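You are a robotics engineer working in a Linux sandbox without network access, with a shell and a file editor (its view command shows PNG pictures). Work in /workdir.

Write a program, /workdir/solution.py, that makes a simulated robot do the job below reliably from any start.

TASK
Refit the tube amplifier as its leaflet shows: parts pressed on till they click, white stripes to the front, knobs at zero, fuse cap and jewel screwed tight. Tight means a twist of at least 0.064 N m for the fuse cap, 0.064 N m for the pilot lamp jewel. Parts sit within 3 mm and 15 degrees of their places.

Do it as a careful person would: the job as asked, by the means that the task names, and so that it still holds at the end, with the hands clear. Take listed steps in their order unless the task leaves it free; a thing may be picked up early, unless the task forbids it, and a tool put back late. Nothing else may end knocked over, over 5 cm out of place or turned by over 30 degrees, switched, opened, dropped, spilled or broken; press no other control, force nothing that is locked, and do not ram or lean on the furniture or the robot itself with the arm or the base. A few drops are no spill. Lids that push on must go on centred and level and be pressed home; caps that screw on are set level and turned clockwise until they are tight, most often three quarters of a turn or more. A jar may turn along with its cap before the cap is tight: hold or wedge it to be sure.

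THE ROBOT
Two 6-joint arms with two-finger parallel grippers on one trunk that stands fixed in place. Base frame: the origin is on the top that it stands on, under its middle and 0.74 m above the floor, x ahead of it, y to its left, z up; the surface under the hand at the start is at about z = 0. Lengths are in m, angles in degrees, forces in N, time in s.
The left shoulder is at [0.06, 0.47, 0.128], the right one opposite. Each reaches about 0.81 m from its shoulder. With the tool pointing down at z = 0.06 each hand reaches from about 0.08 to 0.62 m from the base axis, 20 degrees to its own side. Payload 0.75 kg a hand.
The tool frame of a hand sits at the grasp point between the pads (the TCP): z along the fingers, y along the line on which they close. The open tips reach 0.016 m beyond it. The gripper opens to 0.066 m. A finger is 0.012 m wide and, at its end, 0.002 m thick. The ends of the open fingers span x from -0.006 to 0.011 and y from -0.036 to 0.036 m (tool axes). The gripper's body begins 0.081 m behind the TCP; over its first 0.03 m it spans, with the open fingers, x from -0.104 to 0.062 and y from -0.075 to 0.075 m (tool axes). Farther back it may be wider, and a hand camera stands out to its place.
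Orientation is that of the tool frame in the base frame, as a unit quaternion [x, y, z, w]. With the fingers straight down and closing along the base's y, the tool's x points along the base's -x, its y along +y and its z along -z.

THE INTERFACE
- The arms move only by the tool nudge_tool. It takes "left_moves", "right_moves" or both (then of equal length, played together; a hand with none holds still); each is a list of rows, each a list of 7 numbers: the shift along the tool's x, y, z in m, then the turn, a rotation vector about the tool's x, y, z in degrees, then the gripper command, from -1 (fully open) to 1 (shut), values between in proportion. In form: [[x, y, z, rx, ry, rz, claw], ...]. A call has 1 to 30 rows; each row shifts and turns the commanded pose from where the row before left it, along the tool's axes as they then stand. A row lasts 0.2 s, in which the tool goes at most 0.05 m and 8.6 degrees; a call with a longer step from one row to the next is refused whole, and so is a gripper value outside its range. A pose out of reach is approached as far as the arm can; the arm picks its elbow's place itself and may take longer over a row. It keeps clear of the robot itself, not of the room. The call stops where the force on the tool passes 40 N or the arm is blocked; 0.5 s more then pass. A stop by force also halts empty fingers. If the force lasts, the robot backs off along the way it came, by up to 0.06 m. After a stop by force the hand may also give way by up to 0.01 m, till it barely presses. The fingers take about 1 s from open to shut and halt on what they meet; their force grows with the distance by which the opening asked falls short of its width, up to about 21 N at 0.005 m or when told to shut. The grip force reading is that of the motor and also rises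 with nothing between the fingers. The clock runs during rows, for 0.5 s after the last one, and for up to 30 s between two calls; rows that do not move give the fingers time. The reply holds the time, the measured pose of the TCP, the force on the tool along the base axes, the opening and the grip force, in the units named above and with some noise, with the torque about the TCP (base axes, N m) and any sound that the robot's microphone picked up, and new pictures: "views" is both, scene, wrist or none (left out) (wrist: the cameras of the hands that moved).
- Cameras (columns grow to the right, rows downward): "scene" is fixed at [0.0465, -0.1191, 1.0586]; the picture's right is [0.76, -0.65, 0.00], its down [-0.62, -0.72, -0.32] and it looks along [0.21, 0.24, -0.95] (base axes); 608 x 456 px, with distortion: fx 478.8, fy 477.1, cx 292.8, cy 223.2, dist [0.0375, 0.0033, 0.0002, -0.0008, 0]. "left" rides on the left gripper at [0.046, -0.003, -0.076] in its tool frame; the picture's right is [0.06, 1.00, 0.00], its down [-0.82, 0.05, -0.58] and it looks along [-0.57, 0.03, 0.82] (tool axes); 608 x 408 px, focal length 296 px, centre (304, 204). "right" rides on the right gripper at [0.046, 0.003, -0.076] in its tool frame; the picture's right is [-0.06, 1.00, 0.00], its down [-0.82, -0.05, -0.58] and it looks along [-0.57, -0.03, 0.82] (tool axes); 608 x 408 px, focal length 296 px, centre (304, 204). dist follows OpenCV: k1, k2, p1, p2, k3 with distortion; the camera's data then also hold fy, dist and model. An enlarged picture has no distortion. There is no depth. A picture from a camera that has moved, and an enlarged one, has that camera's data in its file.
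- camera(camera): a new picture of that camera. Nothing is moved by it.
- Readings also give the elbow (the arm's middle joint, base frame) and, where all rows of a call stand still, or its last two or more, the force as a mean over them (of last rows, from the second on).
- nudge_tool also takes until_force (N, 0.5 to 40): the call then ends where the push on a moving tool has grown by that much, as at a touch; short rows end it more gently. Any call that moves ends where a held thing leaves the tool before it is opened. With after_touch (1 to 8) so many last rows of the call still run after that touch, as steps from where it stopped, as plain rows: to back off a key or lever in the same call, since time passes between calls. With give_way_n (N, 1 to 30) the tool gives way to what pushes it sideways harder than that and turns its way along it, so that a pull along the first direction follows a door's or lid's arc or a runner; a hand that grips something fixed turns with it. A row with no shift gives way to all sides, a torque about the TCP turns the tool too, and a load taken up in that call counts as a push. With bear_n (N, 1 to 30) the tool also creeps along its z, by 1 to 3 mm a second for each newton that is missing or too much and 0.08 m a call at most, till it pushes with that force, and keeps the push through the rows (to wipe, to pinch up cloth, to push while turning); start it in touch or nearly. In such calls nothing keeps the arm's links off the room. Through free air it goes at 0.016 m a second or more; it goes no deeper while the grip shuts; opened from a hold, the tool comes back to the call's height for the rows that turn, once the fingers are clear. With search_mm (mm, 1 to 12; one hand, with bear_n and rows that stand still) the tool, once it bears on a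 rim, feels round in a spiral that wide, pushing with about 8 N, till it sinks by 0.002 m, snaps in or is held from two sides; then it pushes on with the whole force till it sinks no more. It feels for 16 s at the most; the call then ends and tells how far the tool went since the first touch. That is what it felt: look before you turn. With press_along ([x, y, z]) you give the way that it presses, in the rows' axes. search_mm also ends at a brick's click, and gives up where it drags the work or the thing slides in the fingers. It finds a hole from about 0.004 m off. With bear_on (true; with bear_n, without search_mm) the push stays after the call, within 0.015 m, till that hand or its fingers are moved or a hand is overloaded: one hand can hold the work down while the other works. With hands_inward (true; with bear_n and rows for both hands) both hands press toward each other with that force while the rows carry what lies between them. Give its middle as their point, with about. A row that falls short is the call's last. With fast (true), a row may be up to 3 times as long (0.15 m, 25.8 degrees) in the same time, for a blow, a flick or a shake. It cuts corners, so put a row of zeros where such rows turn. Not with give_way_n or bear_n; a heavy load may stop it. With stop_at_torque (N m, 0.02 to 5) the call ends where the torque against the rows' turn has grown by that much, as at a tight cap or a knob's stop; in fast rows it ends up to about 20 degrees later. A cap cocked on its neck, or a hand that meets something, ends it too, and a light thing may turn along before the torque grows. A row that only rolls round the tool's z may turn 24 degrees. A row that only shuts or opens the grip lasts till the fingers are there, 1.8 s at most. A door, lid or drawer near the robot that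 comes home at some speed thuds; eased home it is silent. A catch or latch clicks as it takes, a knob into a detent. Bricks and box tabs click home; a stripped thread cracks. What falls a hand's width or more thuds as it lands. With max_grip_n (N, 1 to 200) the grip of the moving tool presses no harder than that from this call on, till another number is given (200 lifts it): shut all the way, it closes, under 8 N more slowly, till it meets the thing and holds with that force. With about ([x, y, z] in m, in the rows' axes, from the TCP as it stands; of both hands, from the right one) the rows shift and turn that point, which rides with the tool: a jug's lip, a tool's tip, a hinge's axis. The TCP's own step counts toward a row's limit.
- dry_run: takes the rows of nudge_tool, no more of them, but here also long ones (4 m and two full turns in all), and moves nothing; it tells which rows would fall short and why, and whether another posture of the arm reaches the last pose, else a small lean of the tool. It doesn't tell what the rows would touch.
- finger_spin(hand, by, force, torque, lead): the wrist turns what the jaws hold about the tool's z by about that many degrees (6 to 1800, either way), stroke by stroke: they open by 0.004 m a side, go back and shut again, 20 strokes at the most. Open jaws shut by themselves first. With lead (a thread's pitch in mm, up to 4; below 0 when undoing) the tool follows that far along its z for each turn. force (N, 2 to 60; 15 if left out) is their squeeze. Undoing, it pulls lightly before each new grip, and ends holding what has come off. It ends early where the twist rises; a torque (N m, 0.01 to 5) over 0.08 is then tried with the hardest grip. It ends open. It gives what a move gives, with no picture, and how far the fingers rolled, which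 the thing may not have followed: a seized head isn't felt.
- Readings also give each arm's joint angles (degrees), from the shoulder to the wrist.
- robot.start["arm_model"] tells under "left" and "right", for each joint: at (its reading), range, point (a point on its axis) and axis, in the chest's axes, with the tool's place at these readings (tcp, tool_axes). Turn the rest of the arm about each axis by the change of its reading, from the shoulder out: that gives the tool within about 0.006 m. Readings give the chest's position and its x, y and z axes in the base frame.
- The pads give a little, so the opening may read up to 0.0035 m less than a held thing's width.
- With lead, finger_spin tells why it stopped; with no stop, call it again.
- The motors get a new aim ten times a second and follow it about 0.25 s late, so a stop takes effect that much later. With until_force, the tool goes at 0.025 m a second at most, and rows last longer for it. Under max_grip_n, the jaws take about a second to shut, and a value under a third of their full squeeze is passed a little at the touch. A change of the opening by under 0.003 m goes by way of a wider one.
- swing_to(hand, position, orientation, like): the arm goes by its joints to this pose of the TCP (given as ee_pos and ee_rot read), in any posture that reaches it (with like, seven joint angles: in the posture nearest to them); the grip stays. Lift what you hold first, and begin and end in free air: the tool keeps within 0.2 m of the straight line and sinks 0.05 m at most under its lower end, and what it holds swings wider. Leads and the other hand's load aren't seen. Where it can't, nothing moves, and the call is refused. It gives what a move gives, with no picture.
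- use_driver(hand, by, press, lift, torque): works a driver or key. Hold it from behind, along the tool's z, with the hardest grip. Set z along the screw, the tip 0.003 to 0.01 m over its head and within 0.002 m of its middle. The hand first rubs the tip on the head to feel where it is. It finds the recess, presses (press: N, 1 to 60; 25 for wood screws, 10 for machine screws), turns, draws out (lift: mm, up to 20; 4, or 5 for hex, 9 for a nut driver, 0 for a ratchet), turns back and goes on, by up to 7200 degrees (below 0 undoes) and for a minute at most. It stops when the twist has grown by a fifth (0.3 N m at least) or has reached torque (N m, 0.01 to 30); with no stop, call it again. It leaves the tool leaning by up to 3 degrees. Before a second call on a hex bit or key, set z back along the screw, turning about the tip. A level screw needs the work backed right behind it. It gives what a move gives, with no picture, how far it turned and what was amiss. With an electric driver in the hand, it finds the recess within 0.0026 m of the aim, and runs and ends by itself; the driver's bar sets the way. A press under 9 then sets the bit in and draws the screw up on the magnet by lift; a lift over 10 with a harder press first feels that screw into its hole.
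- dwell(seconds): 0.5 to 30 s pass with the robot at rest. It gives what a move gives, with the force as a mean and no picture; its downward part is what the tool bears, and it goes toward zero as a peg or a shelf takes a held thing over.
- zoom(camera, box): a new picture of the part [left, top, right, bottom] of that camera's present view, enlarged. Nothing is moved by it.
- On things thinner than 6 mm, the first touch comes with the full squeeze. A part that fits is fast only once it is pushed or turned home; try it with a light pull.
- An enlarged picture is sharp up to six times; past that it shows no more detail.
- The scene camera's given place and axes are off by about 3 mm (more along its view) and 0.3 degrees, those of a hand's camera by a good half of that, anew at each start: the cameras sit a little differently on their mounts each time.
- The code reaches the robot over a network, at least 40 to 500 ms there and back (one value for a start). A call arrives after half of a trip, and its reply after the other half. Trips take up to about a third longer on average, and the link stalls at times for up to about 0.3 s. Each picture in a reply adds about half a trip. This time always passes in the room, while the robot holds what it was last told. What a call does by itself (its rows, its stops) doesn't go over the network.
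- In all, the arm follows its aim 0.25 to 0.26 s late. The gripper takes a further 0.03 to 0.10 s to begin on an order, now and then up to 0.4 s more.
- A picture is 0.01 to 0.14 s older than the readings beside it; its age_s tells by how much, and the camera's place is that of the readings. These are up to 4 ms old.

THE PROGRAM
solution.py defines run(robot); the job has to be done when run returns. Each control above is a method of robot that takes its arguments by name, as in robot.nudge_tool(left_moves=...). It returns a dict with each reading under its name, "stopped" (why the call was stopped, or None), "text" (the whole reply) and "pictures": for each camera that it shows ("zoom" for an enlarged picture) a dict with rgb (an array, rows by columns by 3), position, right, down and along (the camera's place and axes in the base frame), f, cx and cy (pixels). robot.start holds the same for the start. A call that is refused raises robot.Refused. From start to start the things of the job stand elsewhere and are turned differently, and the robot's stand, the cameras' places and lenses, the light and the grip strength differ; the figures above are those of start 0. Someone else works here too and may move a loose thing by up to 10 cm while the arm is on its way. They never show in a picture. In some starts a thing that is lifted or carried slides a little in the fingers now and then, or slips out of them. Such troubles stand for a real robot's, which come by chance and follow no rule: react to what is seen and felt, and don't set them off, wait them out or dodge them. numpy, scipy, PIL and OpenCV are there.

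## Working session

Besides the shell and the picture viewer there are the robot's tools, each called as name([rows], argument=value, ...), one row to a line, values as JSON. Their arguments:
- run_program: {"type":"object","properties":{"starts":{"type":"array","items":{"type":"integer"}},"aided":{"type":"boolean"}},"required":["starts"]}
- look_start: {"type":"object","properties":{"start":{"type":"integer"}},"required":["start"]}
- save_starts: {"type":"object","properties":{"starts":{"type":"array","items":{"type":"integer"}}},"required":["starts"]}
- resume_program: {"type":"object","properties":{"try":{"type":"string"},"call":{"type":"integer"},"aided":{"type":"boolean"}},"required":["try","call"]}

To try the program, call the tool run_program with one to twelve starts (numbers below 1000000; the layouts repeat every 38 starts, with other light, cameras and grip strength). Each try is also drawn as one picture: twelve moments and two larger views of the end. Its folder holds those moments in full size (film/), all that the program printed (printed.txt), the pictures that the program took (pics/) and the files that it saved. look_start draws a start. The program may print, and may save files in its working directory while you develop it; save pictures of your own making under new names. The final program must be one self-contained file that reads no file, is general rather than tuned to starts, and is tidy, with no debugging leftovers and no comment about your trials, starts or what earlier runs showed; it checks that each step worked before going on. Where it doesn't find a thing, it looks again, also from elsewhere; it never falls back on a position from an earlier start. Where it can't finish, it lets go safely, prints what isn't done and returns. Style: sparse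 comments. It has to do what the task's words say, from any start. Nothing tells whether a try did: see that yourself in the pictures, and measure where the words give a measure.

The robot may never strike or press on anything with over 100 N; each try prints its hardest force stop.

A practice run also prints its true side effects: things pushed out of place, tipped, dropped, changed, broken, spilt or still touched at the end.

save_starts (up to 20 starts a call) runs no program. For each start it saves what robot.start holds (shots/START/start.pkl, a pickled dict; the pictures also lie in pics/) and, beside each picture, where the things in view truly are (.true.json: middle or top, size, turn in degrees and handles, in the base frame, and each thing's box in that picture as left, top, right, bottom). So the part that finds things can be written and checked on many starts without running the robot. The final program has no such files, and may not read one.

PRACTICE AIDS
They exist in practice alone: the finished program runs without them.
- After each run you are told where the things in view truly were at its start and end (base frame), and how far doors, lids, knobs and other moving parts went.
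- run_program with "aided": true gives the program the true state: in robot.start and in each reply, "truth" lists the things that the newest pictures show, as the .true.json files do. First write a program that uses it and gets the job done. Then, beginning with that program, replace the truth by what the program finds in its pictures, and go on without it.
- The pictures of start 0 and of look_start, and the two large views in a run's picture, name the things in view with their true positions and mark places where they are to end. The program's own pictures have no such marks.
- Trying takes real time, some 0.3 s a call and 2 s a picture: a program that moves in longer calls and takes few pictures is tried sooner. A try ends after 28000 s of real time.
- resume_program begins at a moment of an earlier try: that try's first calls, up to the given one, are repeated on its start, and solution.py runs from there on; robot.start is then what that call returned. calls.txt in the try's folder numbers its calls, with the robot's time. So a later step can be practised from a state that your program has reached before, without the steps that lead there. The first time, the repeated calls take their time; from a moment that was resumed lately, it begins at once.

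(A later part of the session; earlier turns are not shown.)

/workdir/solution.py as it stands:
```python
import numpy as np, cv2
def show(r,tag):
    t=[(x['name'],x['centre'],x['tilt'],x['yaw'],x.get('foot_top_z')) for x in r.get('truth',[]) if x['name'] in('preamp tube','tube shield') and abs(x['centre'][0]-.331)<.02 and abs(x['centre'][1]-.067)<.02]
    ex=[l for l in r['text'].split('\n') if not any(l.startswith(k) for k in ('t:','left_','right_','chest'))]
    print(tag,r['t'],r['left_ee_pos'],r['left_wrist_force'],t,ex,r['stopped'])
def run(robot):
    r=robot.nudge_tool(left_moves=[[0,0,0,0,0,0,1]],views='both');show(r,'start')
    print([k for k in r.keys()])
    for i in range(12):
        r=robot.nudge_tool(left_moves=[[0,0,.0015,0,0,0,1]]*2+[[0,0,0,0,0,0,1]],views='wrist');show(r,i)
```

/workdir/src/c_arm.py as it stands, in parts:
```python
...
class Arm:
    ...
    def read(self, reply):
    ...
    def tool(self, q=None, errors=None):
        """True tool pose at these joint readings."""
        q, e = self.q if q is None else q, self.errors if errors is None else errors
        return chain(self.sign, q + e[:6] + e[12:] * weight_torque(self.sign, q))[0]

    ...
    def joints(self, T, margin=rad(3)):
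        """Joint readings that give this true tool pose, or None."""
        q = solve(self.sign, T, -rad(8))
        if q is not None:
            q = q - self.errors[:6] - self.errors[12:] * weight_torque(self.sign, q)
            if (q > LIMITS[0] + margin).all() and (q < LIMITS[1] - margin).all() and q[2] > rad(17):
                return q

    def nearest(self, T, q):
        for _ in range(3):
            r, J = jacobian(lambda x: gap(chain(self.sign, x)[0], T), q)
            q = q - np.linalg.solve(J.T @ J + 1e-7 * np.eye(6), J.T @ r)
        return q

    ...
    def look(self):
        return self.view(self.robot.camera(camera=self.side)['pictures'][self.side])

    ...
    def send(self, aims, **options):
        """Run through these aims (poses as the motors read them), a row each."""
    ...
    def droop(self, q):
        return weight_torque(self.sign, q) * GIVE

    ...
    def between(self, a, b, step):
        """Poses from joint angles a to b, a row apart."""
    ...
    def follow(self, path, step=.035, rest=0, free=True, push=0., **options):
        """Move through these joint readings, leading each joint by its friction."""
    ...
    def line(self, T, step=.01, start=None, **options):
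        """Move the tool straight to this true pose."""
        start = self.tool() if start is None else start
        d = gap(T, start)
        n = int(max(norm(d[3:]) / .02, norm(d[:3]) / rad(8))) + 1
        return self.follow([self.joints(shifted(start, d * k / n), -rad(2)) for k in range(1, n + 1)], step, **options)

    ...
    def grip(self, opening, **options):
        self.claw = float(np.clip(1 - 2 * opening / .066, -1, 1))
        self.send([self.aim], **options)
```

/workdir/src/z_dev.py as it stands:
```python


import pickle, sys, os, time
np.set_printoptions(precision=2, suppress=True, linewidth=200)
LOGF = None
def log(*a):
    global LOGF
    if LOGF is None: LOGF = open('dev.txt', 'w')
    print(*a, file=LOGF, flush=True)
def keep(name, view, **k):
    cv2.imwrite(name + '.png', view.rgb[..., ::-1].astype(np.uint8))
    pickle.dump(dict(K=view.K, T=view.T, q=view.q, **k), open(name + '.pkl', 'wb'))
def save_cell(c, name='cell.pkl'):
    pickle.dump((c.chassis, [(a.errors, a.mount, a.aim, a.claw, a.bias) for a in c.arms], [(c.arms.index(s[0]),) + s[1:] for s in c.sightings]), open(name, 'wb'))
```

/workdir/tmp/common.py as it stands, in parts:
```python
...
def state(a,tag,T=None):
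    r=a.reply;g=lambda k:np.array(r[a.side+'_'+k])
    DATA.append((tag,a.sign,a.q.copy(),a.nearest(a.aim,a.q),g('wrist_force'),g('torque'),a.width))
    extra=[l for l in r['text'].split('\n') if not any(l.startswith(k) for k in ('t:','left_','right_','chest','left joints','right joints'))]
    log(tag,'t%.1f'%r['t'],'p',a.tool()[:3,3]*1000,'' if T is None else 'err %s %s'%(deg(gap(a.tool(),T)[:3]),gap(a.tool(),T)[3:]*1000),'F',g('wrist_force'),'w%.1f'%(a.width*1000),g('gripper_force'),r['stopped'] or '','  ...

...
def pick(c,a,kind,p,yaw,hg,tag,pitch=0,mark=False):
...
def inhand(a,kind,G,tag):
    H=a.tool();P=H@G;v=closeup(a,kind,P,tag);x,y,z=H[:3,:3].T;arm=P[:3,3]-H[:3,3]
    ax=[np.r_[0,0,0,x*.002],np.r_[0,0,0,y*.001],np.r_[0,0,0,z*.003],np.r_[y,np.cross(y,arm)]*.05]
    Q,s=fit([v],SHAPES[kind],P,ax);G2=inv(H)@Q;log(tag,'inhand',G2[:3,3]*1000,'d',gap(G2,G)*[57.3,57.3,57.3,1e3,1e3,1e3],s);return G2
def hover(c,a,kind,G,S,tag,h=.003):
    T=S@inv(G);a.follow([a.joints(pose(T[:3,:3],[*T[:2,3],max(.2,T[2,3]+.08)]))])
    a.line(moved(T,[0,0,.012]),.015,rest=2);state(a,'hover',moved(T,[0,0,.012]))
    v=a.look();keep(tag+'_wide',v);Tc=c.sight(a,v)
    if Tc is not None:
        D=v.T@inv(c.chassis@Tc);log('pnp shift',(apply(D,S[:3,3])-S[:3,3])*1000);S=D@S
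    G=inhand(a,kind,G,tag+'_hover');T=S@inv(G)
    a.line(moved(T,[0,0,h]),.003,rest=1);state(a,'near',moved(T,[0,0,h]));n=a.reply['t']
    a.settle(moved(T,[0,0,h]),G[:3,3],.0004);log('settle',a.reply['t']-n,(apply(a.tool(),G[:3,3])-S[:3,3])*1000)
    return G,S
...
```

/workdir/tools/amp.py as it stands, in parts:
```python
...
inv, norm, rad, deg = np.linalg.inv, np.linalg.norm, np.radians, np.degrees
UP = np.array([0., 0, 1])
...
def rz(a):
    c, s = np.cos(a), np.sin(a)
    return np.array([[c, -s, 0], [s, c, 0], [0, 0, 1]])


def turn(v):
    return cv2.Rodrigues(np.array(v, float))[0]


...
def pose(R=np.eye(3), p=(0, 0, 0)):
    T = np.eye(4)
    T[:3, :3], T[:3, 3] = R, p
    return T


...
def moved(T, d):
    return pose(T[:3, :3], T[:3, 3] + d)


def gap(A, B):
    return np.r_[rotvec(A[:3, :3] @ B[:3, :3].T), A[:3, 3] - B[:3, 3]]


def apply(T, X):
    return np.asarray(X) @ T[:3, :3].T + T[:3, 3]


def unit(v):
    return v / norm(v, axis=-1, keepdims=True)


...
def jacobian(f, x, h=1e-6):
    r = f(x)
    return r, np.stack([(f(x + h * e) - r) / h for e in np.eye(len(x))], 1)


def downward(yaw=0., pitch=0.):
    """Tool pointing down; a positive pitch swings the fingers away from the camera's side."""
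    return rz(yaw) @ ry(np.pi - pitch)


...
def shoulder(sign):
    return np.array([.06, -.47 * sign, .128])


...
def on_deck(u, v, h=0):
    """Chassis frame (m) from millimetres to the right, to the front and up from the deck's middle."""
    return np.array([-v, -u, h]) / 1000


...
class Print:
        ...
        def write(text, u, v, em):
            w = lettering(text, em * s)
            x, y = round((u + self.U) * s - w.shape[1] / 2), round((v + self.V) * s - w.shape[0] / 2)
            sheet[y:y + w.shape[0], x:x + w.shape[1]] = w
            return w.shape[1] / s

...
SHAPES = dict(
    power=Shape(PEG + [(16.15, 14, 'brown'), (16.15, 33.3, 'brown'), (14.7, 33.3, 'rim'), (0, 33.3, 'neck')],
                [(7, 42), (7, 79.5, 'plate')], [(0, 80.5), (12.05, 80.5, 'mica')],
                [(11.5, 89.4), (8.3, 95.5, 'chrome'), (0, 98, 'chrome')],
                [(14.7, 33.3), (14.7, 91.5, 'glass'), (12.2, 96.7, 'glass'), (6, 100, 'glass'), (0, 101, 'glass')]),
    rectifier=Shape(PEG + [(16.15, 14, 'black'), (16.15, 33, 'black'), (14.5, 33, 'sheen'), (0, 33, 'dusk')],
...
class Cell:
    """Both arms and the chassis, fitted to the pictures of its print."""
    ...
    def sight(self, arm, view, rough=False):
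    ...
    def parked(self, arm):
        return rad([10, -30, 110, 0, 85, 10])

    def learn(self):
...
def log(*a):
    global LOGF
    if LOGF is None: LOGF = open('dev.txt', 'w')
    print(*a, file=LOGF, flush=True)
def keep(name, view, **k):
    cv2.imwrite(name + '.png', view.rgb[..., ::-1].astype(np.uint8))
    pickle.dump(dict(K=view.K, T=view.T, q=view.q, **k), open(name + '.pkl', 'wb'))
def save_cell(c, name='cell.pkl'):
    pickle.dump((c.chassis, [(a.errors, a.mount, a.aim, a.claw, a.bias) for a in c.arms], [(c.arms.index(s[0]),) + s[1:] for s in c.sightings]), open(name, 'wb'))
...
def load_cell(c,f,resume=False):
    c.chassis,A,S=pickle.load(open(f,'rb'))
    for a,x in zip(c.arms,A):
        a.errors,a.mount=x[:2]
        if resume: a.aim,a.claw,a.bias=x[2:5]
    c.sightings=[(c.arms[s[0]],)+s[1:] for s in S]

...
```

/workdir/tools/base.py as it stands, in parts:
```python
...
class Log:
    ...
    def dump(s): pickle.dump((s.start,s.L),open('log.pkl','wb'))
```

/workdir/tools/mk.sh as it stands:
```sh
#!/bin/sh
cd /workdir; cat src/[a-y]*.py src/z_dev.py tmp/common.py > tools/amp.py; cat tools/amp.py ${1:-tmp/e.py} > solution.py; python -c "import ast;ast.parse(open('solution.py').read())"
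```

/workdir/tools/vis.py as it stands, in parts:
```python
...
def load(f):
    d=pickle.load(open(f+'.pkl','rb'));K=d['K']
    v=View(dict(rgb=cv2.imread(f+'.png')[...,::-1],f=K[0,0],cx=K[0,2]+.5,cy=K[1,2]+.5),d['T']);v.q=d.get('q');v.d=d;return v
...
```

```bash
cd /workdir
cat > tools/layouts.py <<'EOF'
import json,glob,numpy as np
def things(s):
    T=[]
    for f in sorted(glob.glob(f'/workdir/shots/{s}/pics/*.true.json')):
        for t in json.load(open(f))['things']:
            if not any(u['name']==t['name'] and np.allclose(u['centre'],t['centre'],atol=.002) for u in T): T.append(t)
    return T
if __name__=='__main__':
    from collections import Counter,defaultdict
    D=defaultdict(list)
    for s in range(38):
        for t in things(s):
            p=np.array(t['centre']);dl,dr=np.hypot(p[0]-.06,p[1]-.47),np.hypot(p[0]-.06,p[1]+.47)
            D[t['name']].append((s,p[0],p[1],dl,dr,t['yaw'],t.get('tilt',0)))
    for k,v in D.items():
        v=np.array(v,float);m=np.minimum(v[:,3],v[:,4])
        print(k,len(v),'x',v[:,1].min(),v[:,1].max(),'y',v[:,2].min(),v[:,2].max(),'min dist pct',np.round(np.percentile(m,[0,10,50,75,90,100]),3),'>.57:',(m>.57).sum(),'left far',(v[:,3]>.57).sum(),'right far',(v[:,4]>.57).sum())
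    import cv2
    im=np.full((1000,1500,3),255,np.uint8);P=lambda x,y:(int(750-y*1400),int(980-x*1400))
    col={'tube shield':(0,0,0),'filter capacitor':(255,0,0),'amplifier knob':(0,160,0),'pilot bulb':(0,200,255),'fuse cap':(128,0,128),'pilot lamp jewel':(0,0,255),'tube amplifier chassis':(255,255,0),'cartridge fuse':(200,200,0)}
    for k,v in D.items():
        for r in v:
            cv2.circle(im,P(r[1],r[2]),4,col.get(k,(180,180,180)),-1)
            if min(r[3],r[4])>.57 and k in col: cv2.putText(im,str(r[0]),P(r[1],r[2]),0,.4,col[k])
    for y in (.47,-.47):
        for r in(.57,.67): cv2.circle(im,P(.06,y),int(r*1400),(150,150,150))
    cv2.imwrite('/workdir/tmp/a.png',im)
EOF
python tools/layouts.py
```

```text
cartridge fuse 28 x 0.229 0.33 y 0.166 0.302 min dist pct [0.267 0.302 0.341 0.352 0.37  0.397] >.57: 0 left far 0 right far 28
power tube 76 x 0.291 0.493 y 0.164 0.414 min dist pct [0.287 0.343 0.417 0.442 0.452 0.475] >.57: 0 left far 0 right far 76
rectifier tube 38 x 0.343 0.492 y 0.163 0.311 min dist pct [0.349 0.399 0.463 0.488 0.494 0.518] >.57: 0 left far 0 right far 38
filter capacitor 76 x 0.084 0.625 y -0.056 0.494 min dist pct [0.147 0.194 0.322 0.483 0.604 0.634] >.57: 12 left far 12 right far 73
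preamp tube 114 x 0.238 0.436 y 0.165 0.405 min dist pct [0.21  0.286 0.358 0.392 0.415 0.443] >.57: 0 left far 0 right far 114
tube shield 112 x 0.09 0.648 y -0.307 0.179 min dist pct [0.206 0.362 0.53  0.582 0.612 0.65 ] >.57: 39 left far 100 right far 46
amplifier knob 163 x 0.136 0.501 y -0.313 -0.004 min dist pct [0.214 0.276 0.353 0.398 0.442 0.584] >.57: 1 left far 152 right far 1
pilot bulb 1 x 0.176 0.176 y 0.004 0.004 min dist pct [0.48 0.48 0.48 0.48 0.48 0.48] >.57: 0 left far 0 right far 0
```

View /workdir/tmp/a.png

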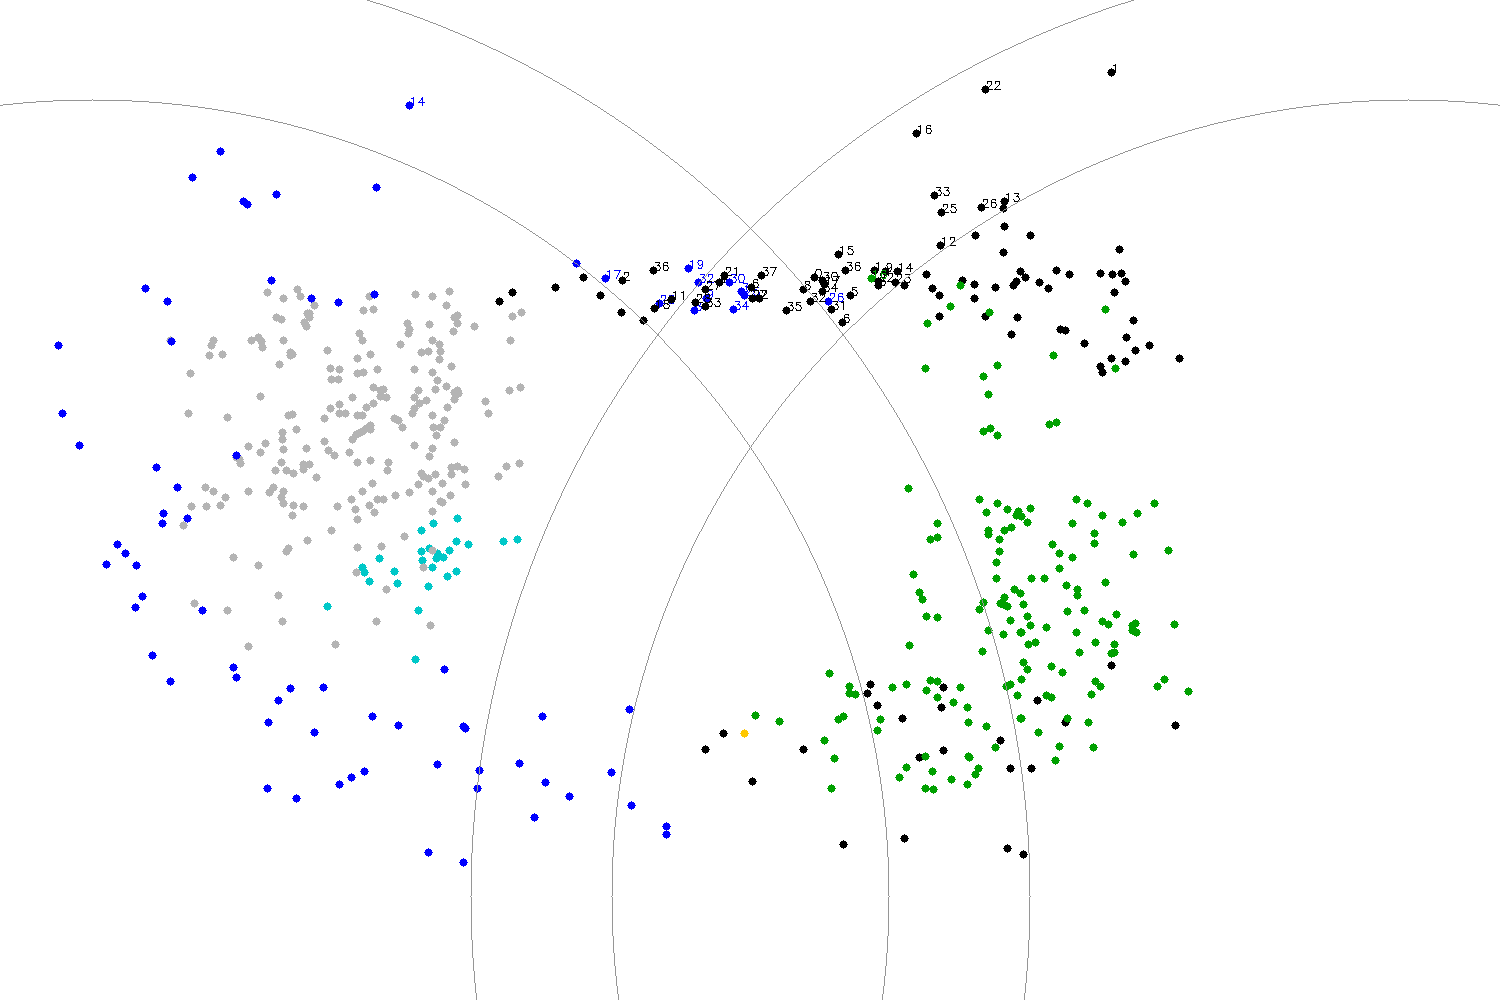

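```bash
cd /workdir && cat > tmp/e.py <<'EOF'
def trimmed(a,T,tip,hold,dead=.0003):
    q=a.joints(T,-rad(2));goal=apply(T,tip);q[hold]=a.q[hold]
    for _ in range(2):
        miss,J=jacobian(lambda x:apply(a.tool(x),tip)-goal,q);q[3:5]-=np.linalg.lstsq(J[:2,3:5],miss[:2],rcond=None)[0]
    for j in(3,4,5):
        if abs(q[j]-a.q[j])*.25<dead:q[j]=a.q[j]
    return q
def run(robot):
    c=Cell(robot);load_cell(c,'/workdir/runs/008_start15/cell.pkl');L,R=c.arms
    for a in c.arms:a.follow([c.parked(a)])
    tip=np.array([0,0,.045]);D=[]
    for a,p,yaw in((L,(.22,.06),-20),(R,(.25,-.1),40)):
        T=pose(downward(rad(yaw)),[*p,.12]);n=unit(np.array(p)-shoulder(a.sign)[:2]);B=np.array([[n[0],n[1],0],[-n[1],n[0],0],[0,0,1]])
        err=lambda T:B@(apply(a.tool(),tip)-apply(T,tip))*1000
        def rec(tag,T,q):D.append((tag,a.sign,q,a.q.copy(),a.nearest(a.aim,a.q),a.bias.copy()));return err(T)
        a.follow([a.joints(moved(T,[0,0,.08]))])
        for step in(.003,.008):
          for rep in range(4):
            a.line(moved(T,[0,0,.07]),.02);a.line(moved(T,[0,0,.05]),.008,rest=1);E=[err(moved(T,[0,0,.05]))]
            for h in np.arange(.044,0,-.007):
                W=moved(T,[0,0,h]);q=trimmed(a,W,tip,[0]);a.follow([q],step,rest=1);E.append(rec('step',W,q))
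            log(a.side,step,rep);log(np.array(E).T)
        for step in(.003,.006,.012):
            E=[]
            for rep in range(5):
                a.line(moved(T,[0,0,.07]),.02,free=False);a.line(moved(T,[0,0,.04]),step,start=moved(T,[0,0,.07]),rest=1,free=False);E.append(rec('rep',moved(T,[0,0,.04]),a.joints(moved(T,[0,0,.04]))))
            log('repeat',step);log(np.array(E).T)
        W=moved(T,[0,0,.04]);E=[]
        for k in range(14):
            W2=moved(W,B.T@[[.001,0,0],[.002,.0007,0],[.0025,.0015,0],[.0015,.001,0],[.001,0,0],[0,-.001,0],[.0005,-.0005,0]][k//2]);q=trimmed(a,W2,tip,[0,1,2]);a.follow([q],.003,rest=1);E.append(rec('fine',W2,q))
        log('fine');log(np.array(E).T)
        a.follow([c.parked(a)])
    pickle.dump(D,open('d.pkl','wb'))
EOF
tools/mk.sh
```

```text
(no output)
```

run_program(starts=[15])

```text
start 15: the program ran to its end; ended at 349 s after 238 calls; force stops 0; side effects: none; picture: runs/017_start15/film.png
truly, at the start (base frame, m): cartridge fuse middle [0.295, 0.277, 0.02], turned 90.0 degrees; power tube middle [0.457, 0.383, 0.057], turned -70.0 degrees; power tube middle [0.403, 0.277, 0.057], turned -125.0 degrees; rectifier tube middle [0.457, 0.277, 0.052], turned -40.0 degrees; filter capacitor middle [0.2, 0.337, 0.038], turned -40.0 degrees; filter capacitor middle [0.137, 0.345, 0.038], turned -157.0 degrees; preamp tube middle [0.403, 0.33, 0.042], turned -90.0 degrees; tube shield middle [0.489, -0.135, 0.032], turned -67.0 degrees; preamp tube middle [0.349, 0.383, 0.042], turned -50.0 degrees; tube shield middle [0.485, 0.179, 0.032], turned -162.0 degrees; preamp tube middle [0.349, 0.277, 0.042], turned -10.0 degrees; tube shield middle [0.518, -0.063, 0.032], turned -58.0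 degrees; amplifier knob middle [0.137, -0.058, 0.01], turned -145.0 degrees; amplifier knob middle [0.239, -0.114, 0.01], turned -75.0 degrees; amplifier knob middle [0.29, -0.117, 0.01], turned -92.0 degrees; amplifier knob middle [0.211, -0.186, 0.01], turned -119.0 degrees
truly, at the end (base frame, m): cartridge fuse middle [0.295, 0.277, 0.02], turned 90.0 degrees; power tube middle [0.457, 0.383, 0.057], turned -70.0 degrees; power tube middle [0.403, 0.277, 0.057], turned -125.0 degrees; rectifier tube middle [0.457, 0.277, 0.052], turned -40.0 degrees; filter capacitor middle [0.2, 0.337, 0.038], turned -40.0 degrees; filter capacitor middle [0.137, 0.345, 0.038], turned -157.0 degrees; preamp tube middle [0.403, 0.33, 0.042], turned -90.0 degrees; tube shield middle [0.489, -0.135, 0.032], turned -67.0 degrees; preamp tube middle [0.349, 0.383, 0.042], turned -50.0 degrees; tube shield middle [0.485, 0.179, 0.032], turned -162.0 degrees; preamp tube middle [0.349, 0.277, 0.042], turned -10.0 degrees; tube shield middle [0.518, -0.063, 0.032], turned -58.0 degrees; amplifier knob middle [0.137, -0.058, 0.01], turned -145.0 degrees; amplifier knob middle [0.239, -0.114, 0.01], turned -75.0 degrees; amplifier knob middle [0.29, -0.117, 0.01], turned -92.0 degrees; amplifier knob middle [0.211, -0.186, 0.01], turned -119.0 degrees
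```

```bash
cd /workdir && cat runs/017_start15/dev.txt
```

```text
left 0.003 0
[[ 4.83  1.42 -0.29  0.2   0.48  0.73 -0.19 -0.01]
 [ 0.95 -1.61 -0.86  0.01 -0.03  0.66  0.47 -0.01]
 [ 3.87 -0.12 -2.1  -0.72  0.27 -0.61 -1.18 -0.79]]
left 0.003 1
[[ 0.1   0.28  0.72  0.37  0.04 -0.11 -0.05 -0.25]
 [ 0.6   0.43 -0.87 -0.36 -0.12 -0.28 -0.18  0.46]
 [ 1.73 -0.15 -0.86 -0.77 -0.69  0.13 -1.27  0.46]]
left 0.003 2
[[ 0.62 -0.11  0.74 -0.64  0.03  0.8   0.15  0.1 ]
 [ 0.08 -0.12 -0.36 -0.41  0.23  0.28  0.13  0.31]
 [ 1.07 -0.77 -0.65  0.47 -3.08  0.45 -0.14 -0.47]]
left 0.003 3
[[ 0.42 -0.39 -0.01  1.22 -0.34 -0.28  0.62  0.13]
 [ 0.53  0.1   0.32  0.38 -0.32  0.7   0.01 -0.09]
 [ 1.84 -0.19  0.    1.44 -0.7  -0.24  0.41 -0.49]]
left 0.008 0
[[ 0.95  0.8  -0.13  0.08  1.03  0.03  0.94 -0.19]
 [ 0.8  -0.39 -0.43  0.04 -0.07 -0.11 -0.04 -0.13]
 [ 2.49  1.09  1.54 -1.1  -0.88 -2.02 -0.71 -1.63]]
left 0.008 1
[[-0.47  0.66 -0.09  0.76  0.17  0.54  0.56 -0.56]
 [-0.78 -0.35  0.31  1.15  0.24  0.18 -0.62  0.29]
 [-1.64  1.76 -0.72 -0.58 -0.96  0.28 -0.13 -1.81]]
left 0.008 2
[[ 1.83  0.75 -0.24  0.48 -0.48 -0.69 -0.34 -0.61]
 [-1.47 -0.17  1.4   0.34  0.35  0.4   0.16  0.39]
 [ 0.99  0.86 -0.93 -0.36 -0.21  0.5  -0.87 -0.03]]
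left 0.008 3
[[ 0.8   0.03  0.78  1.25 -0.39 -0.05 -0.01 -0.61]
 [ 0.33  0.06 -0.01  0.13 -0.01 -1.   -0.69  0.04]
 [ 1.02  0.81  0.18 -0.01 -0.94 -1.41 -0.75  0.29]]
repeat 0.003
[[-0.12 -0.61  0.38 -0.44  0.67]
 [ 0.6   0.17  0.19 -0.47  0.58]
 [ 0.79 -1.46  0.14 -1.03 -0.46]]
repeat 0.006
[[-0.81 -0.2   0.17  0.19  0.28]
 [-0.58  0.27 -0.87  0.16 -0.89]
 [-0.03 -0.43  0.74 -0.99 -1.06]]
repeat 0.012
[[-0.56 -0.34 -0.28 -0.41 -0.21]
 [ 0.26 -0.66  0.63 -0.72 -0.01]
 [-0.02  0.4  -0.15 -1.04 -0.16]]
fine
[[-1.09  1.2   0.09  0.04 -0.37 -0.22  0.44  0.58  0.96  0.49 -0.81 -0.21 -0.53 -0.53]
 [ 0.01 -0.17 -0.91 -0.24 -0.21 -0.11  0.29  0.29  0.78 -1.87  0.02  0.05  0.24  0.24]
 [-2.26 -2.27 -2.58 -4.08 -4.31 -4.19 -4.22 -4.32 -4.02 -4.38 -4.29 -4.44 -4.36 -4.36]]
right 0.003 0
[[ 0.72 -0.1  -1.01 -0.47 -0.13  0.17 -1.41  0.32]
 [ 0.15 -0.06 -0.2  -0.95 -0.85  0.59  0.25  0.08]
 [-1.25 -2.18 -0.11 -1.11 -0.81 -1.32 -1.14 -0.42]]
right 0.003 1
[[-0.01  0.29 -0.09  0.76  0.35 -0.41 -0.01  0.06]
 [-1.49  0.21  0.95  0.86 -0.79 -0.09  0.55  0.7 ]
 [ 0.19  0.7  -0.66  1.61 -0.29 -0.73 -0.16  0.11]]
right 0.003 2
[[ 0.43  1.85 -0.37 -0.17 -0.16  0.16  0.54  0.42]
 [-0.32  1.81  0.2   0.15  0.08  0.08 -0.19 -0.07]
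 [ 1.46  1.17 -1.2   0.33 -0.91 -0.06 -0.4  -0.89]]
right 0.003 3
[[ 1.85  0.52  0.17  0.2   1.02  0.5  -0.49 -0.09]
 [-1.12 -1.2   0.29  0.46  0.38  0.34  0.23  0.24]
 [ 0.8   0.08 -0.48  1.03  0.32 -0.3   0.06 -1.71]]
right 0.008 0
[[ 0.46  0.17 -0.63 -0.36 -0.07  0.31  0.02 -0.33]
 [ 0.31  0.41 -1.42 -0.21 -0.18  0.13 -0.1  -0.22]
 [ 1.01  0.44 -0.18  0.93  0.79  0.49  0.38 -0.2 ]]
right 0.008 1
[[ 0.75  1.09 -0.01  0.35  0.72  1.14 -0.16  0.25]
 [ 0.1   0.04 -0.06 -0.06 -0.29 -0.07 -0.39 -0.23]
 [-0.27  0.55  0.96  1.06 -1.29 -0.95 -0.13 -0.05]]
right 0.008 2
[[ 1.21  1.08 -0.7  -0.28  1.19  0.77 -0.26  0.14]
 [ 0.48  0.49  0.36 -1.65 -0.02  0.01 -0.08 -0.28]
 [ 0.69  0.48 -1.15  0.55  0.66 -0.1  -0.77 -0.12]]
right 0.008 3
[[-0.39  0.75  0.6   0.94  0.18  0.47  0.4  -0.16]
 [ 0.32  0.24  0.08  0.06  0.   -0.14 -0.25 -0.29]
 [ 0.52 -0.81  0.4  -2.04 -0.21  0.71 -1.19  0.23]]
repeat 0.003
[[ 0.03  0.3   0.6   0.75  0.8 ]
 [-0.02 -0.26 -0.23 -0.12  0.11]
 [-0.51 -0.6  -0.64 -0.7  -0.14]]
repeat 0.006
[[-0.04 -0.2  -0.15  0.08  0.87]
 [ 0.16  0.05 -0.08  0.25  0.07]
 [ 0.34  1.13  0.28  0.24  1.12]]
repeat 0.012
[[ 0.62  0.82  0.88  0.37  0.37]
 [ 0.06  0.03  0.01  0.04  0.19]
 [-0.61 -0.05 -0.48  1.37  1.66]]
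fine
[[-0.66  0.56  0.31  0.29 -0.21 -0.28  0.71  0.31  0.05 -1.07  0.33 -0.41 -0.07  0.5 ]
 [-0.02 -0.03 -0.73  0.84  0.04  0.    0.5  -0.12 -0.85  0.57 -0.35 -0.32  0.94 -0.51]
 [ 0.45 -1.59 -1.71 -1.68 -1.76 -1.84 -1.91 -2.07 -1.97 -2.88 -2.82 -2.88 -3.54 -3.54]]
```

```bash
cd /workdir
python - <<'EOF'
s=open('tmp/common.py').read()
i=s.index('def hover(')
s=s[:i]+'''def trimmed(a,T,tip,hold,dead=.0003):
    q=a.joints(T,-rad(2));goal=apply(T,tip);q[hold]=a.q[hold]
    for _ in range(2):
        miss,J=jacobian(lambda x:apply(a.tool(x),tip)-goal,q);q[3:5]-=np.linalg.lstsq(J[:2,3:5],miss[:2],rcond=None)[0]
    for j in(3,4,5):
        if abs(q[j]-a.q[j])*.25<dead:q[j]=a.q[j]
    return q
def align(a,T,tip,within):
    for k in range(9):
        miss=apply(a.tool(),tip)-apply(T,tip)
        if norm(miss[:2])<within*(1+k/8) and abs(miss[2])<.002: return k
        if norm(miss[:2])>.003 or norm(gap(a.tool(),T)[:2])>rad(1.2): a.line(T,.003,rest=1)
        else: a.follow([trimmed(a,T,tip,[0] if abs(miss[2])>.002 else [0,1,2],.6*within)],.003,rest=1)
    return 9
def reach(a,T,z):
    for p in range(0,60,5):
        n=unit(np.r_[T[:2,3]-shoulder(a.sign)[:2],0]);q=a.joints(pose(turn(np.cross(n,UP)*rad(p))@T[:3,:3],[*T[:2,3],z]))
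        if q is not None: return q
def hover(c,a,kind,G,S,tag,h=.003):
    T=S@inv(G);a.follow([reach(a,T,max(.2,T[2,3]+.08))]);a.follow([reach(a,T,T[2,3]+.04)],.02)
    a.line(moved(T,[0,0,.012]),.015,rest=2);state(a,'hover',moved(T,[0,0,.012]))
    v=a.look();keep(tag+'_wide',v);Tc=c.sight(a,v)
    if Tc is not None:
        D=v.T@inv(c.chassis@Tc);log('pnp shift',(apply(D,S[:3,3])-S[:3,3])*1000);S=D@S
    G=inhand(a,kind,G,tag+'_hover');T=S@inv(G)
    a.line(moved(T,[0,0,h]),.003,rest=1)
    k=align(a,moved(T,[0,0,h]),G[:3,3],.0004);log('align',k,tipat(a,G,S))
    return G,S
def tipat(a,G,S): return (apply(a.tool(),G[:3,3])-S[:3,3])*1000
def plunge(a,G,S,depth,step=.003,**k):
    T=a.tool();a.line(moved(T,[0,0,-depth-tipat(a,G,S)[2]/1000]),step,rest=1,free=False,**k);state(a,'plunge %.0f tip %s'%(depth*1000,tipat(a,G,S)))
    return a.reply['text']
def capture(a,kind,G,S,tag,offs,depth=.007):
    for i,r in enumerate(offs):
        d=rz(i*2.1)@[r/1000,0,0];T=moved(S@inv(G),d+[0,0,.003])
        a.line(moved(T,[0,0,.006]),.004);a.line(T,.003,rest=1);align(a,T,G[:3,3],.0004);t=tipat(a,G,S);log('-- offset %.1f'%norm(t[:2]),t)
        plunge(a,G,S,depth)
        a.line(moved(a.tool(),[0,0,.012]),.004,rest=1,free=False);state(a,'up');G=inhand(a,kind,G,tag+'_c%d'%i)
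    T=moved(S@inv(G),[0,0,.003]);a.line(moved(T,[0,0,.006]),.004);a.line(T,.003,rest=1);align(a,T,G[:3,3],.0004);log('final',tipat(a,G,S))
    return G
def seat(a,G,S,depths,pushes=(5,10,15,20,25)):
    for d in depths:
        if 'heard' in plunge(a,G,S,d): return
    for f in pushes:
        a.line(moved(a.tool(),[0,0,-.001]),.003,rest=2,free=False,push=f);state(a,'push %d tip %s'%(f,tipat(a,G,S)))
        if 'heard' in a.reply['text']: return
def relax(a):
    a.send(a.between(a.nearest(a.aim,a.q),a.q+a.bias-a.droop(a.q),.004))
def leave(a,kind,tag,up=.06):
    keep(tag+'_in',a.look());relax(a);state(a,'relax');a.grip(2*SHAPES[kind].radius+.012);state(a,'open');a.line(moved(a.tool(),[0,0,up]),.01,rest=1);keep(tag+'_out',a.look())
    a.follow([reach(a,a.tool(),.22)])
'''
open('tmp/common.py','w').write(s)
EOF
cat > tmp/e.py <<'EOF'
def run(robot):
    n=int(os.getcwd().split('start')[-1])//38
    c=Cell(robot);C0=pickle.load(open('/workdir/runs/008_start15/cell.pkl','rb'))[0];c.learn();L,R=c.arms;save_cell(c)
    D=c.chassis@inv(C0);log('chassis',gap(c.chassis,C0)*1000);cy=deg(np.arctan2(c.chassis[1,0],c.chassis[0,0]));log(cy)
    def get(a,kind,p,yaw,hg,mark=False): return pick(c,a,kind,apply(D,p),yaw,hg,kind,mark=mark)
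    def site(a,G,place,yaw=None,spin=None):
        S=c.chassis@pose(rz(rad(spin or 0)),on_deck(*place))
        if yaw is not None:
            T=S@inv(G);S=S@pose(rz(rad(yaw+cy)-np.arctan2(-T[1,0],-T[0,0])))
        return S
    def screw(a,kind,p,place):
        G=get(a,kind,p,40,.021);G,S=hover(c,a,kind,G,site(a,G,place,0),kind)
        for d in(.002,.005,.008,.011): 
            plunge(a,G,S,d)
            if tipat(a,G,S)[2]>-d*1000+4:break
        save_cell(c,'screw.pkl');pickle.dump((G,S),open('gs.pkl','wb'));log('SCREW at t',a.reply['t']);keep(kind+'_set',a.look());relax(a)
        for k in range(4):
            r=robot.finger_spin(hand=a.side,by=180,force=15,torque=.08,lead=1.5);a.read(r);state(a,'spin tip %s'%tipat(a,G,S));log(r['text']);keep(kind+'_spin%d'%k,a.look())
        a.aim=a.reading;a.claw=0;a.line(moved(a.tool(),[0,0,.06]),.01,rest=1);keep(kind+'_out',a.look())
    if n==1:
        G=get(L,'capacitor',[.1989,.3397,0],40,.06,True);G,S=hover(c,L,'capacitor',G,site(L,G,(57.9,12.15,15.7),spin=180),'capacitor')
        G=capture(L,'capacitor',G,S,'capacitor',[1.5,2,2.5,3,3.5]);seat(L,G,S,[.007,.013]);leave(L,'capacitor','capacitor')
    if n==2:
        G=pick(c,L,'fuse',apply(D,[.294,.2803,.004]),-30,.040,'fuse',pitch=20);G,S=hover(c,L,'fuse',G,site(L,G,(124,66,21.6),-60-cy),'fuse')
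        G=capture(L,'fuse',G,S,'fuse',[1,1.5,2,2.5,3]);seat(L,G,S,[.007,.012,.016,.02],(5,10,15));leave(L,'fuse','fuse');L.follow([c.parked(L)])
        screw(R,'cap',[.3211,-.1695,.002],(124,66,21.6))
    if n==3:
        G=get(L,'bulb',[.174,.1086,0.001],-60,.031);G,S=hover(c,L,'bulb',G,site(L,G,(82.55,66,11.1),-30),'bulb')
        G=capture(L,'bulb',G,S,'bulb',[1.5,2,2.5,3],.006);seat(L,G,S,[.006,.01]);leave(L,'bulb','bulb');L.follow([c.parked(L)])
        screw(R,'jewel',[.4287,-.188,.002],(82.55,66,11.1))
    if n==4:
        G=get(R,'knob',[.4293,-.1457,.0025],40,.02,True);G,S=hover(c,R,'knob',G,site(R,G,(39,66.1,14.7),spin=135),'knob')
        G=capture(R,'knob',G,S,'knob',[1,1.5,2,2.5,3],.006);seat(R,G,S,[.006,.01]);leave(R,'knob','knob')
    if n==5:
        G=get(L,'preamp',[.3466,.3869,.0138],-20,.044);G,S=hover(c,L,'preamp',G,site(L,G,(-2.05,10.17,16.7),0),'preamp')
        G=capture(L,'preamp',G,S,'preamp',[1.5,2,2.5,3],.008);seat(L,G,S,[.007,.014]);leave(L,'preamp','preamp')
        G=get(L,'shield',[.486,.183,0],-10,.05);G,S=hover(c,L,'shield',G,site(L,G,(-2.05,10.17,59.5),0),'shield');T=S@inv(G)
        for d in(.01,.02,.03,.039):
            W=moved(T,[0,0,-d]);L.follow([trimmed(L,W,G[:3,3],[0])],.004,rest=1);state(L,'shield %s'%tipat(L,G,S))
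        align(L,W,G[:3,3],.0005);state(L,'aligned %s'%tipat(L,G,S));save_cell(c,'screw.pkl');pickle.dump((G,S),open('gs.pkl','wb'))
        L.grip(.038);state(L,'open');keep('dropped',L.look());L.line(moved(T,[0,0,-.0575+.0133+.016+.008]),.01,rest=1);L.grip(.018);keep('over',L.look())
        G2=pose(p=[.0025,0,.016]);S2=moved(S,[0,0,.0058]);align(L,pose(T[:3,:3],S2[:3,3]+[0,0,.004])@inv(G2),G2[:3,3],.001);seat(L,G2,S2,[0]);leave(L,'shield','shield')
EOF
tools/mk.sh
```

```text
(no output)
```

run_program(starts=[53,91,129,167,205])

```text
start 53: the program ran to its end; ended at 165 s after 110 calls; force stops 0; side effects: none; picture: runs/018_start53/film.png
truly, at the start (base frame, m): cartridge fuse middle [0.295, 0.277, 0.02], turned 90.0 degrees; power tube middle [0.457, 0.383, 0.057], turned -70.0 degrees; power tube middle [0.403, 0.277, 0.057], turned -125.0 degrees; rectifier tube middle [0.457, 0.277, 0.052], turned -40.0 degrees; filter capacitor middle [0.2, 0.337, 0.038], turned -40.0 degrees; filter capacitor middle [0.137, 0.345, 0.038], turned -157.0 degrees; preamp tube middle [0.403, 0.33, 0.042], turned -90.0 degrees; tube shield middle [0.489, -0.135, 0.032], turned -67.0 degrees; preamp tube middle [0.349, 0.383, 0.042], turned -50.0 degrees; tube shield middle [0.485, 0.179, 0.032], turned -162.0 degrees; preamp tube middle [0.349, 0.277, 0.042], turned -10.0 degrees; tube shield middle [0.518, -0.063, 0.032], turned -58.0 degrees; amplifier knob middle [0.137, -0.058, 0.01], turned -145.0 degrees; amplifier knob middle [0.239, -0.114, 0.01], turned -75.0 degrees; amplifier knob middle [0.29, -0.117, 0.01], turned -92.0 degrees; amplifier knob middle [0.211, -0.186, 0.01], turned -119.0 degrees
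truly, at the end (base frame, m): power tube middle [0.457, 0.383, 0.057], turned -70.0 degrees; power tube middle [0.403, 0.277, 0.057], turned -125.0 degrees; rectifier tube middle [0.457, 0.277, 0.052], turned -40.0 degrees; filter capacitor middle [0.329, 0.007, 0.095], turned -90.0 degrees; filter capacitor middle [0.137, 0.345, 0.038], turned -157.0 degrees; preamp tube middle [0.403, 0.33, 0.042], turned -90.0 degrees; tube shield middle [0.489, -0.135, 0.032], turned -67.0 degrees; preamp tube middle [0.349, 0.383, 0.042], turned -50.0 degrees; tube shield middle [0.485, 0.179, 0.032], turned -162.0 degrees; preamp tube middle [0.349, 0.277, 0.042], turned -10.0 degrees; tube shield middle [0.518, -0.063, 0.032], turned -58.0 degrees; amplifier knob middle [0.137, -0.058, 0.01], turned -145.0 degrees; amplifier knob middle [0.239, -0.114, 0.01], turned -75.0 degrees; amplifier knob middle [0.29, -0.117, 0.01], turned -92.0 degrees; amplifier knob middle [0.211, -0.186, 0.01], turned -119.0 degrees; amplifier knob middle [0.425, -0.15, 0.01], turned -94.0 degrees

start 91: the program ran to its end; ended at 374 s after 171 calls; force stops 0; side effects: none; picture: runs/018_start91/film.png
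truly, at the start (base frame, m): power tube middle [0.457, 0.383, 0.057], turned -70.0 degrees; power tube middle [0.403, 0.277, 0.057], turned -125.0 degrees; rectifier tube middle [0.457, 0.277, 0.052], turned -40.0 degrees; filter capacitor middle [0.2, 0.337, 0.038], turned -40.0 degrees; filter capacitor middle [0.137, 0.345, 0.038], turned -157.0 degrees; preamp tube middle [0.403, 0.33, 0.042], turned -90.0 degrees; tube shield middle [0.489, -0.135, 0.032], turned -67.0 degrees; preamp tube middle [0.349, 0.383, 0.042], turned -50.0 degrees; tube shield middle [0.485, 0.179, 0.032], turned -162.0 degrees; preamp tube middle [0.349, 0.277, 0.042], turned -10.0 degrees; tube shield middle [0.518, -0.063, 0.032], turned -58.0 degrees; amplifier knob middle [0.137, -0.058, 0.01], turned -145.0 degrees; amplifier knob middle [0.239, -0.114, 0.01], turned -75.0 degrees; amplifier knob middle [0.29, -0.117, 0.01], turned -92.0 degrees; amplifier knob middle [0.211, -0.186, 0.01], turned -119.0 degrees; amplifier knob middle [0.425, -0.15, 0.01], turned -94.0 degrees
truly, at the end (base frame, m): cartridge fuse middle [0.273, -0.06, 0.073], turned -46.0 degrees; power tube middle [0.457, 0.383, 0.057], turned -70.0 degrees; power tube middle [0.403, 0.277, 0.057], turned -125.0 degrees; rectifier tube middle [0.457, 0.277, 0.052], turned -40.0 degrees; filter capacitor middle [0.2, 0.337, 0.038], turned -40.0 degrees; filter capacitor middle [0.137, 0.345, 0.038], turned -157.0 degrees; preamp tube middle [0.403, 0.33, 0.042], turned -90.0 degrees; tube shield middle [0.489, -0.135, 0.032], turned -67.0 degrees; preamp tube middle [0.349, 0.383, 0.042], turned -50.0 degrees; tube shield middle [0.485, 0.179, 0.032], turned -162.0 degrees; preamp tube middle [0.349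, 0.277, 0.042], turned -10.0 degrees; tube shield middle [0.518, -0.063, 0.032], turned -58.0 degrees; amplifier knob middle [0.137, -0.058, 0.01], turned -145.0 degrees; amplifier knob middle [0.239, -0.114, 0.01], turned -75.0 degrees; amplifier knob middle [0.29, -0.117, 0.01], turned -92.0 degrees; amplifier knob middle [0.211, -0.186, 0.01], turned -119.0 degrees

start 129: the program ran to its end; ended at 275 s after 153 calls; force stops 0; side effects: none; picture: runs/018_start129/film.png
truly, at the start (base frame, m): cartridge fuse middle [0.295, 0.277, 0.02], turned 90.0 degrees; power tube middle [0.457, 0.383, 0.057], turned -70.0 degrees; power tube middle [0.403, 0.277, 0.057], turned -125.0 degrees; rectifier tube middle [0.457, 0.277, 0.052], turned -40.0 degrees; filter capacitor middle [0.2, 0.337, 0.038], turned -40.0 degrees; filter capacitor middle [0.137, 0.345, 0.038], turned -157.0 degrees; preamp tube middle [0.403, 0.33, 0.042], turned -90.0 degrees; tube shield middle [0.489, -0.135, 0.032], turned -67.0 degrees; preamp tube middle [0.349, 0.383, 0.042], turned -50.0 degrees; tube shield middle [0.485, 0.179, 0.032], turned -162.0 degrees; preamp tube middle [0.349, 0.277, 0.042], turned -10.0 degrees; tube shield middle [0.518, -0.063, 0.032], turned -58.0 degrees; amplifier knob middle [0.137, -0.058, 0.01], turned -145.0 degrees; amplifier knob middle [0.239, -0.114, 0.01], turned -75.0 degrees; amplifier knob middle [0.29, -0.117, 0.01], turned -92.0 degrees; amplifier knob middle [0.211, -0.186, 0.01], turned -119.0 degrees
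truly, at the end (base frame, m): power tube middle [0.457, 0.383, 0.057], turned -70.0 degrees; power tube middle [0.403, 0.277, 0.057], turned -125.0 degrees; rectifier tube middle [0.457, 0.277, 0.052], turned -40.0 degrees; filter capacitor middle [0.2, 0.337, 0.038], turned -40.0 degrees; filter capacitor middle [0.137, 0.345, 0.038], turned -157.0 degrees; preamp tube middle [0.403, 0.33, 0.042], turned -90.0 degrees; tube shield middle [0.489, -0.135, 0.032], turned -67.0 degrees; preamp tube middle [0.349, 0.383, 0.042], turned -50.0 degrees; tube shield middle [0.485, 0.179, 0.032], turned -162.0 degrees; preamp tube middle [0.349, 0.277, 0.042], turned -10.0 degrees; tube shield middle [0.518, -0.063, 0.032], turned -58.0 degrees; amplifier knob middle [0.137, -0.058, 0.01], turned -145.0 degrees; amplifier knob middle [0.239, -0.114, 0.01], turned -75.0 degrees; amplifier knob middle [0.29, -0.117, 0.01], turned -92.0 degrees; amplifier knob middle [0.211, -0.186, 0.01], turned -119.0 degrees; amplifier knob middle [0.425, -0.15, 0.01], turned -94.0 degrees

start 167: the program ran to its end; ended at 202 s after 125 calls; force stops 0; side effects: none; picture: runs/018_start167/film.png
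truly, at the start (base frame, m): cartridge fuse middle [0.295, 0.277, 0.02], turned 90.0 degrees; power tube middle [0.457, 0.383, 0.057], turned -70.0 degrees; power tube middle [0.403, 0.277, 0.057], turned -125.0 degrees; rectifier tube middle [0.457, 0.277, 0.052], turned -40.0 degrees; filter capacitor middle [0.2, 0.337, 0.038], turned -40.0 degrees; filter capacitor middle [0.137, 0.345, 0.038], turned -157.0 degrees; preamp tube middle [0.403, 0.33, 0.042], turned -90.0 degrees; tube shield middle [0.489, -0.135, 0.032], turned -67.0 degrees; preamp tube middle [0.349, 0.383, 0.042], turned -50.0 degrees; tube shield middle [0.485, 0.179, 0.032], turned -162.0 degrees; preamp tube middle [0.349, 0.277, 0.042], turned -10.0 degrees; tube shield middle [0.518, -0.063, 0.032], turned -58.0 degrees; amplifier knob middle [0.137, -0.058, 0.01], turned -145.0 degrees; amplifier knob middle [0.239, -0.114, 0.01], turned -75.0 degrees; amplifier knob middle [0.29, -0.117, 0.01], turned -92.0 degrees; amplifier knob middle [0.211, -0.186, 0.01], turned -119.0 degrees
truly, at the end (base frame, m): cartridge fuse middle [0.295, 0.277, 0.02], turned 90.0 degrees; power tube middle [0.457, 0.383, 0.057], turned -70.0 degrees; power tube middle [0.403, 0.277, 0.057], turned -125.0 degrees; rectifier tube middle [0.457, 0.277, 0.052], turned -40.0 degrees; filter capacitor middle [0.2, 0.337, 0.038], turned -40.0 degrees; filter capacitor middle [0.137, 0.345, 0.038], turned -157.0 degrees; preamp tube middle [0.403, 0.33, 0.042], turned -90.0 degrees; tube shield middle [0.489, -0.135, 0.032], turned -67.0 degrees; preamp tube middle [0.349, 0.383, 0.042], turned -50.0 degrees; tube shield middle [0.485, 0.179, 0.032], turned -162.0 degrees; preamp tube middle [0.349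, 0.277, 0.042], turned -10.0 degrees; tube shield middle [0.518, -0.063, 0.032], turned -58.0 degrees; amplifier knob middle [0.137, -0.058, 0.01], turned -145.0 degrees; amplifier knob middle [0.239, -0.114, 0.01], turned -75.0 degrees; amplifier knob middle [0.29, -0.117, 0.01], turned -92.0 degrees; amplifier knob middle [0.211, -0.186, 0.01], turned -119.0 degrees

start 205: the program ran to its end; ended at 257 s after 154 calls; force stops 0; side effects: none; picture: runs/018_start205/film.png
truly, at the start (base frame, m): cartridge fuse middle [0.295, 0.277, 0.02], turned 90.0 degrees; power tube middle [0.457, 0.383, 0.057], turned -70.0 degrees; power tube middle [0.403, 0.277, 0.057], turned -125.0 degrees; rectifier tube middle [0.457, 0.277, 0.052], turned -40.0 degrees; filter capacitor middle [0.2, 0.337, 0.038], turned -40.0 degrees; filter capacitor middle [0.137, 0.345, 0.038], turned -157.0 degrees; preamp tube middle [0.403, 0.33, 0.042], turned -90.0 degrees; tube shield middle [0.489, -0.135, 0.032], turned -67.0 degrees; preamp tube middle [0.349, 0.383, 0.042], turned -50.0 degrees; tube shield middle [0.485, 0.179, 0.032], turned -162.0 degrees; preamp tube middle [0.349, 0.277, 0.042], turned -10.0 degrees; tube shield middle [0.518, -0.063, 0.032], turned -58.0 degrees; amplifier knob middle [0.137, -0.058, 0.01], turned -145.0 degrees; amplifier knob middle [0.239, -0.114, 0.01], turned -75.0 degrees; amplifier knob middle [0.29, -0.117, 0.01], turned -92.0 degrees; amplifier knob middle [0.211, -0.186, 0.01], turned -119.0 degrees
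truly, at the end (base frame, m): cartridge fuse middle [0.295, 0.277, 0.02], turned 90.0 degrees; power tube middle [0.457, 0.383, 0.057], turned -70.0 degrees; power tube middle [0.403, 0.277, 0.057], turned -125.0 degrees; filter capacitor middle [0.2, 0.337, 0.038], turned -40.0 degrees; filter capacitor middle [0.137, 0.345, 0.038], turned -157.0 degrees; preamp tube middle [0.403, 0.33, 0.042], turned -90.0 degrees; tube shield middle [0.489, -0.135, 0.032], turned -67.0 degrees; preamp tube middle [0.331, 0.067, 0.086], turned -29.0 degrees; tube shield middle [0.331, 0.067, 0.089], turned -148.0 degrees; preamp tube middle [0.349, 0.277, 0.042], turned -10.0 degrees; tube shield middle [0.518, -0.063, 0.032], turned -58.0 degrees; amplifier knob middle [0.137, -0.058, 0.01], turned -145.0 degrees; amplifier knob middle [0.239, -0.114, 0.01], turned -75.0 degrees; amplifier knob middle [0.29, -0.117, 0.01], turned -92.0 degrees; amplifier knob middle [0.211, -0.186, 0.01], turned -119.0 degrees; amplifier knob middle [0.425, -0.15, 0.01], turned -94.0 degrees
```

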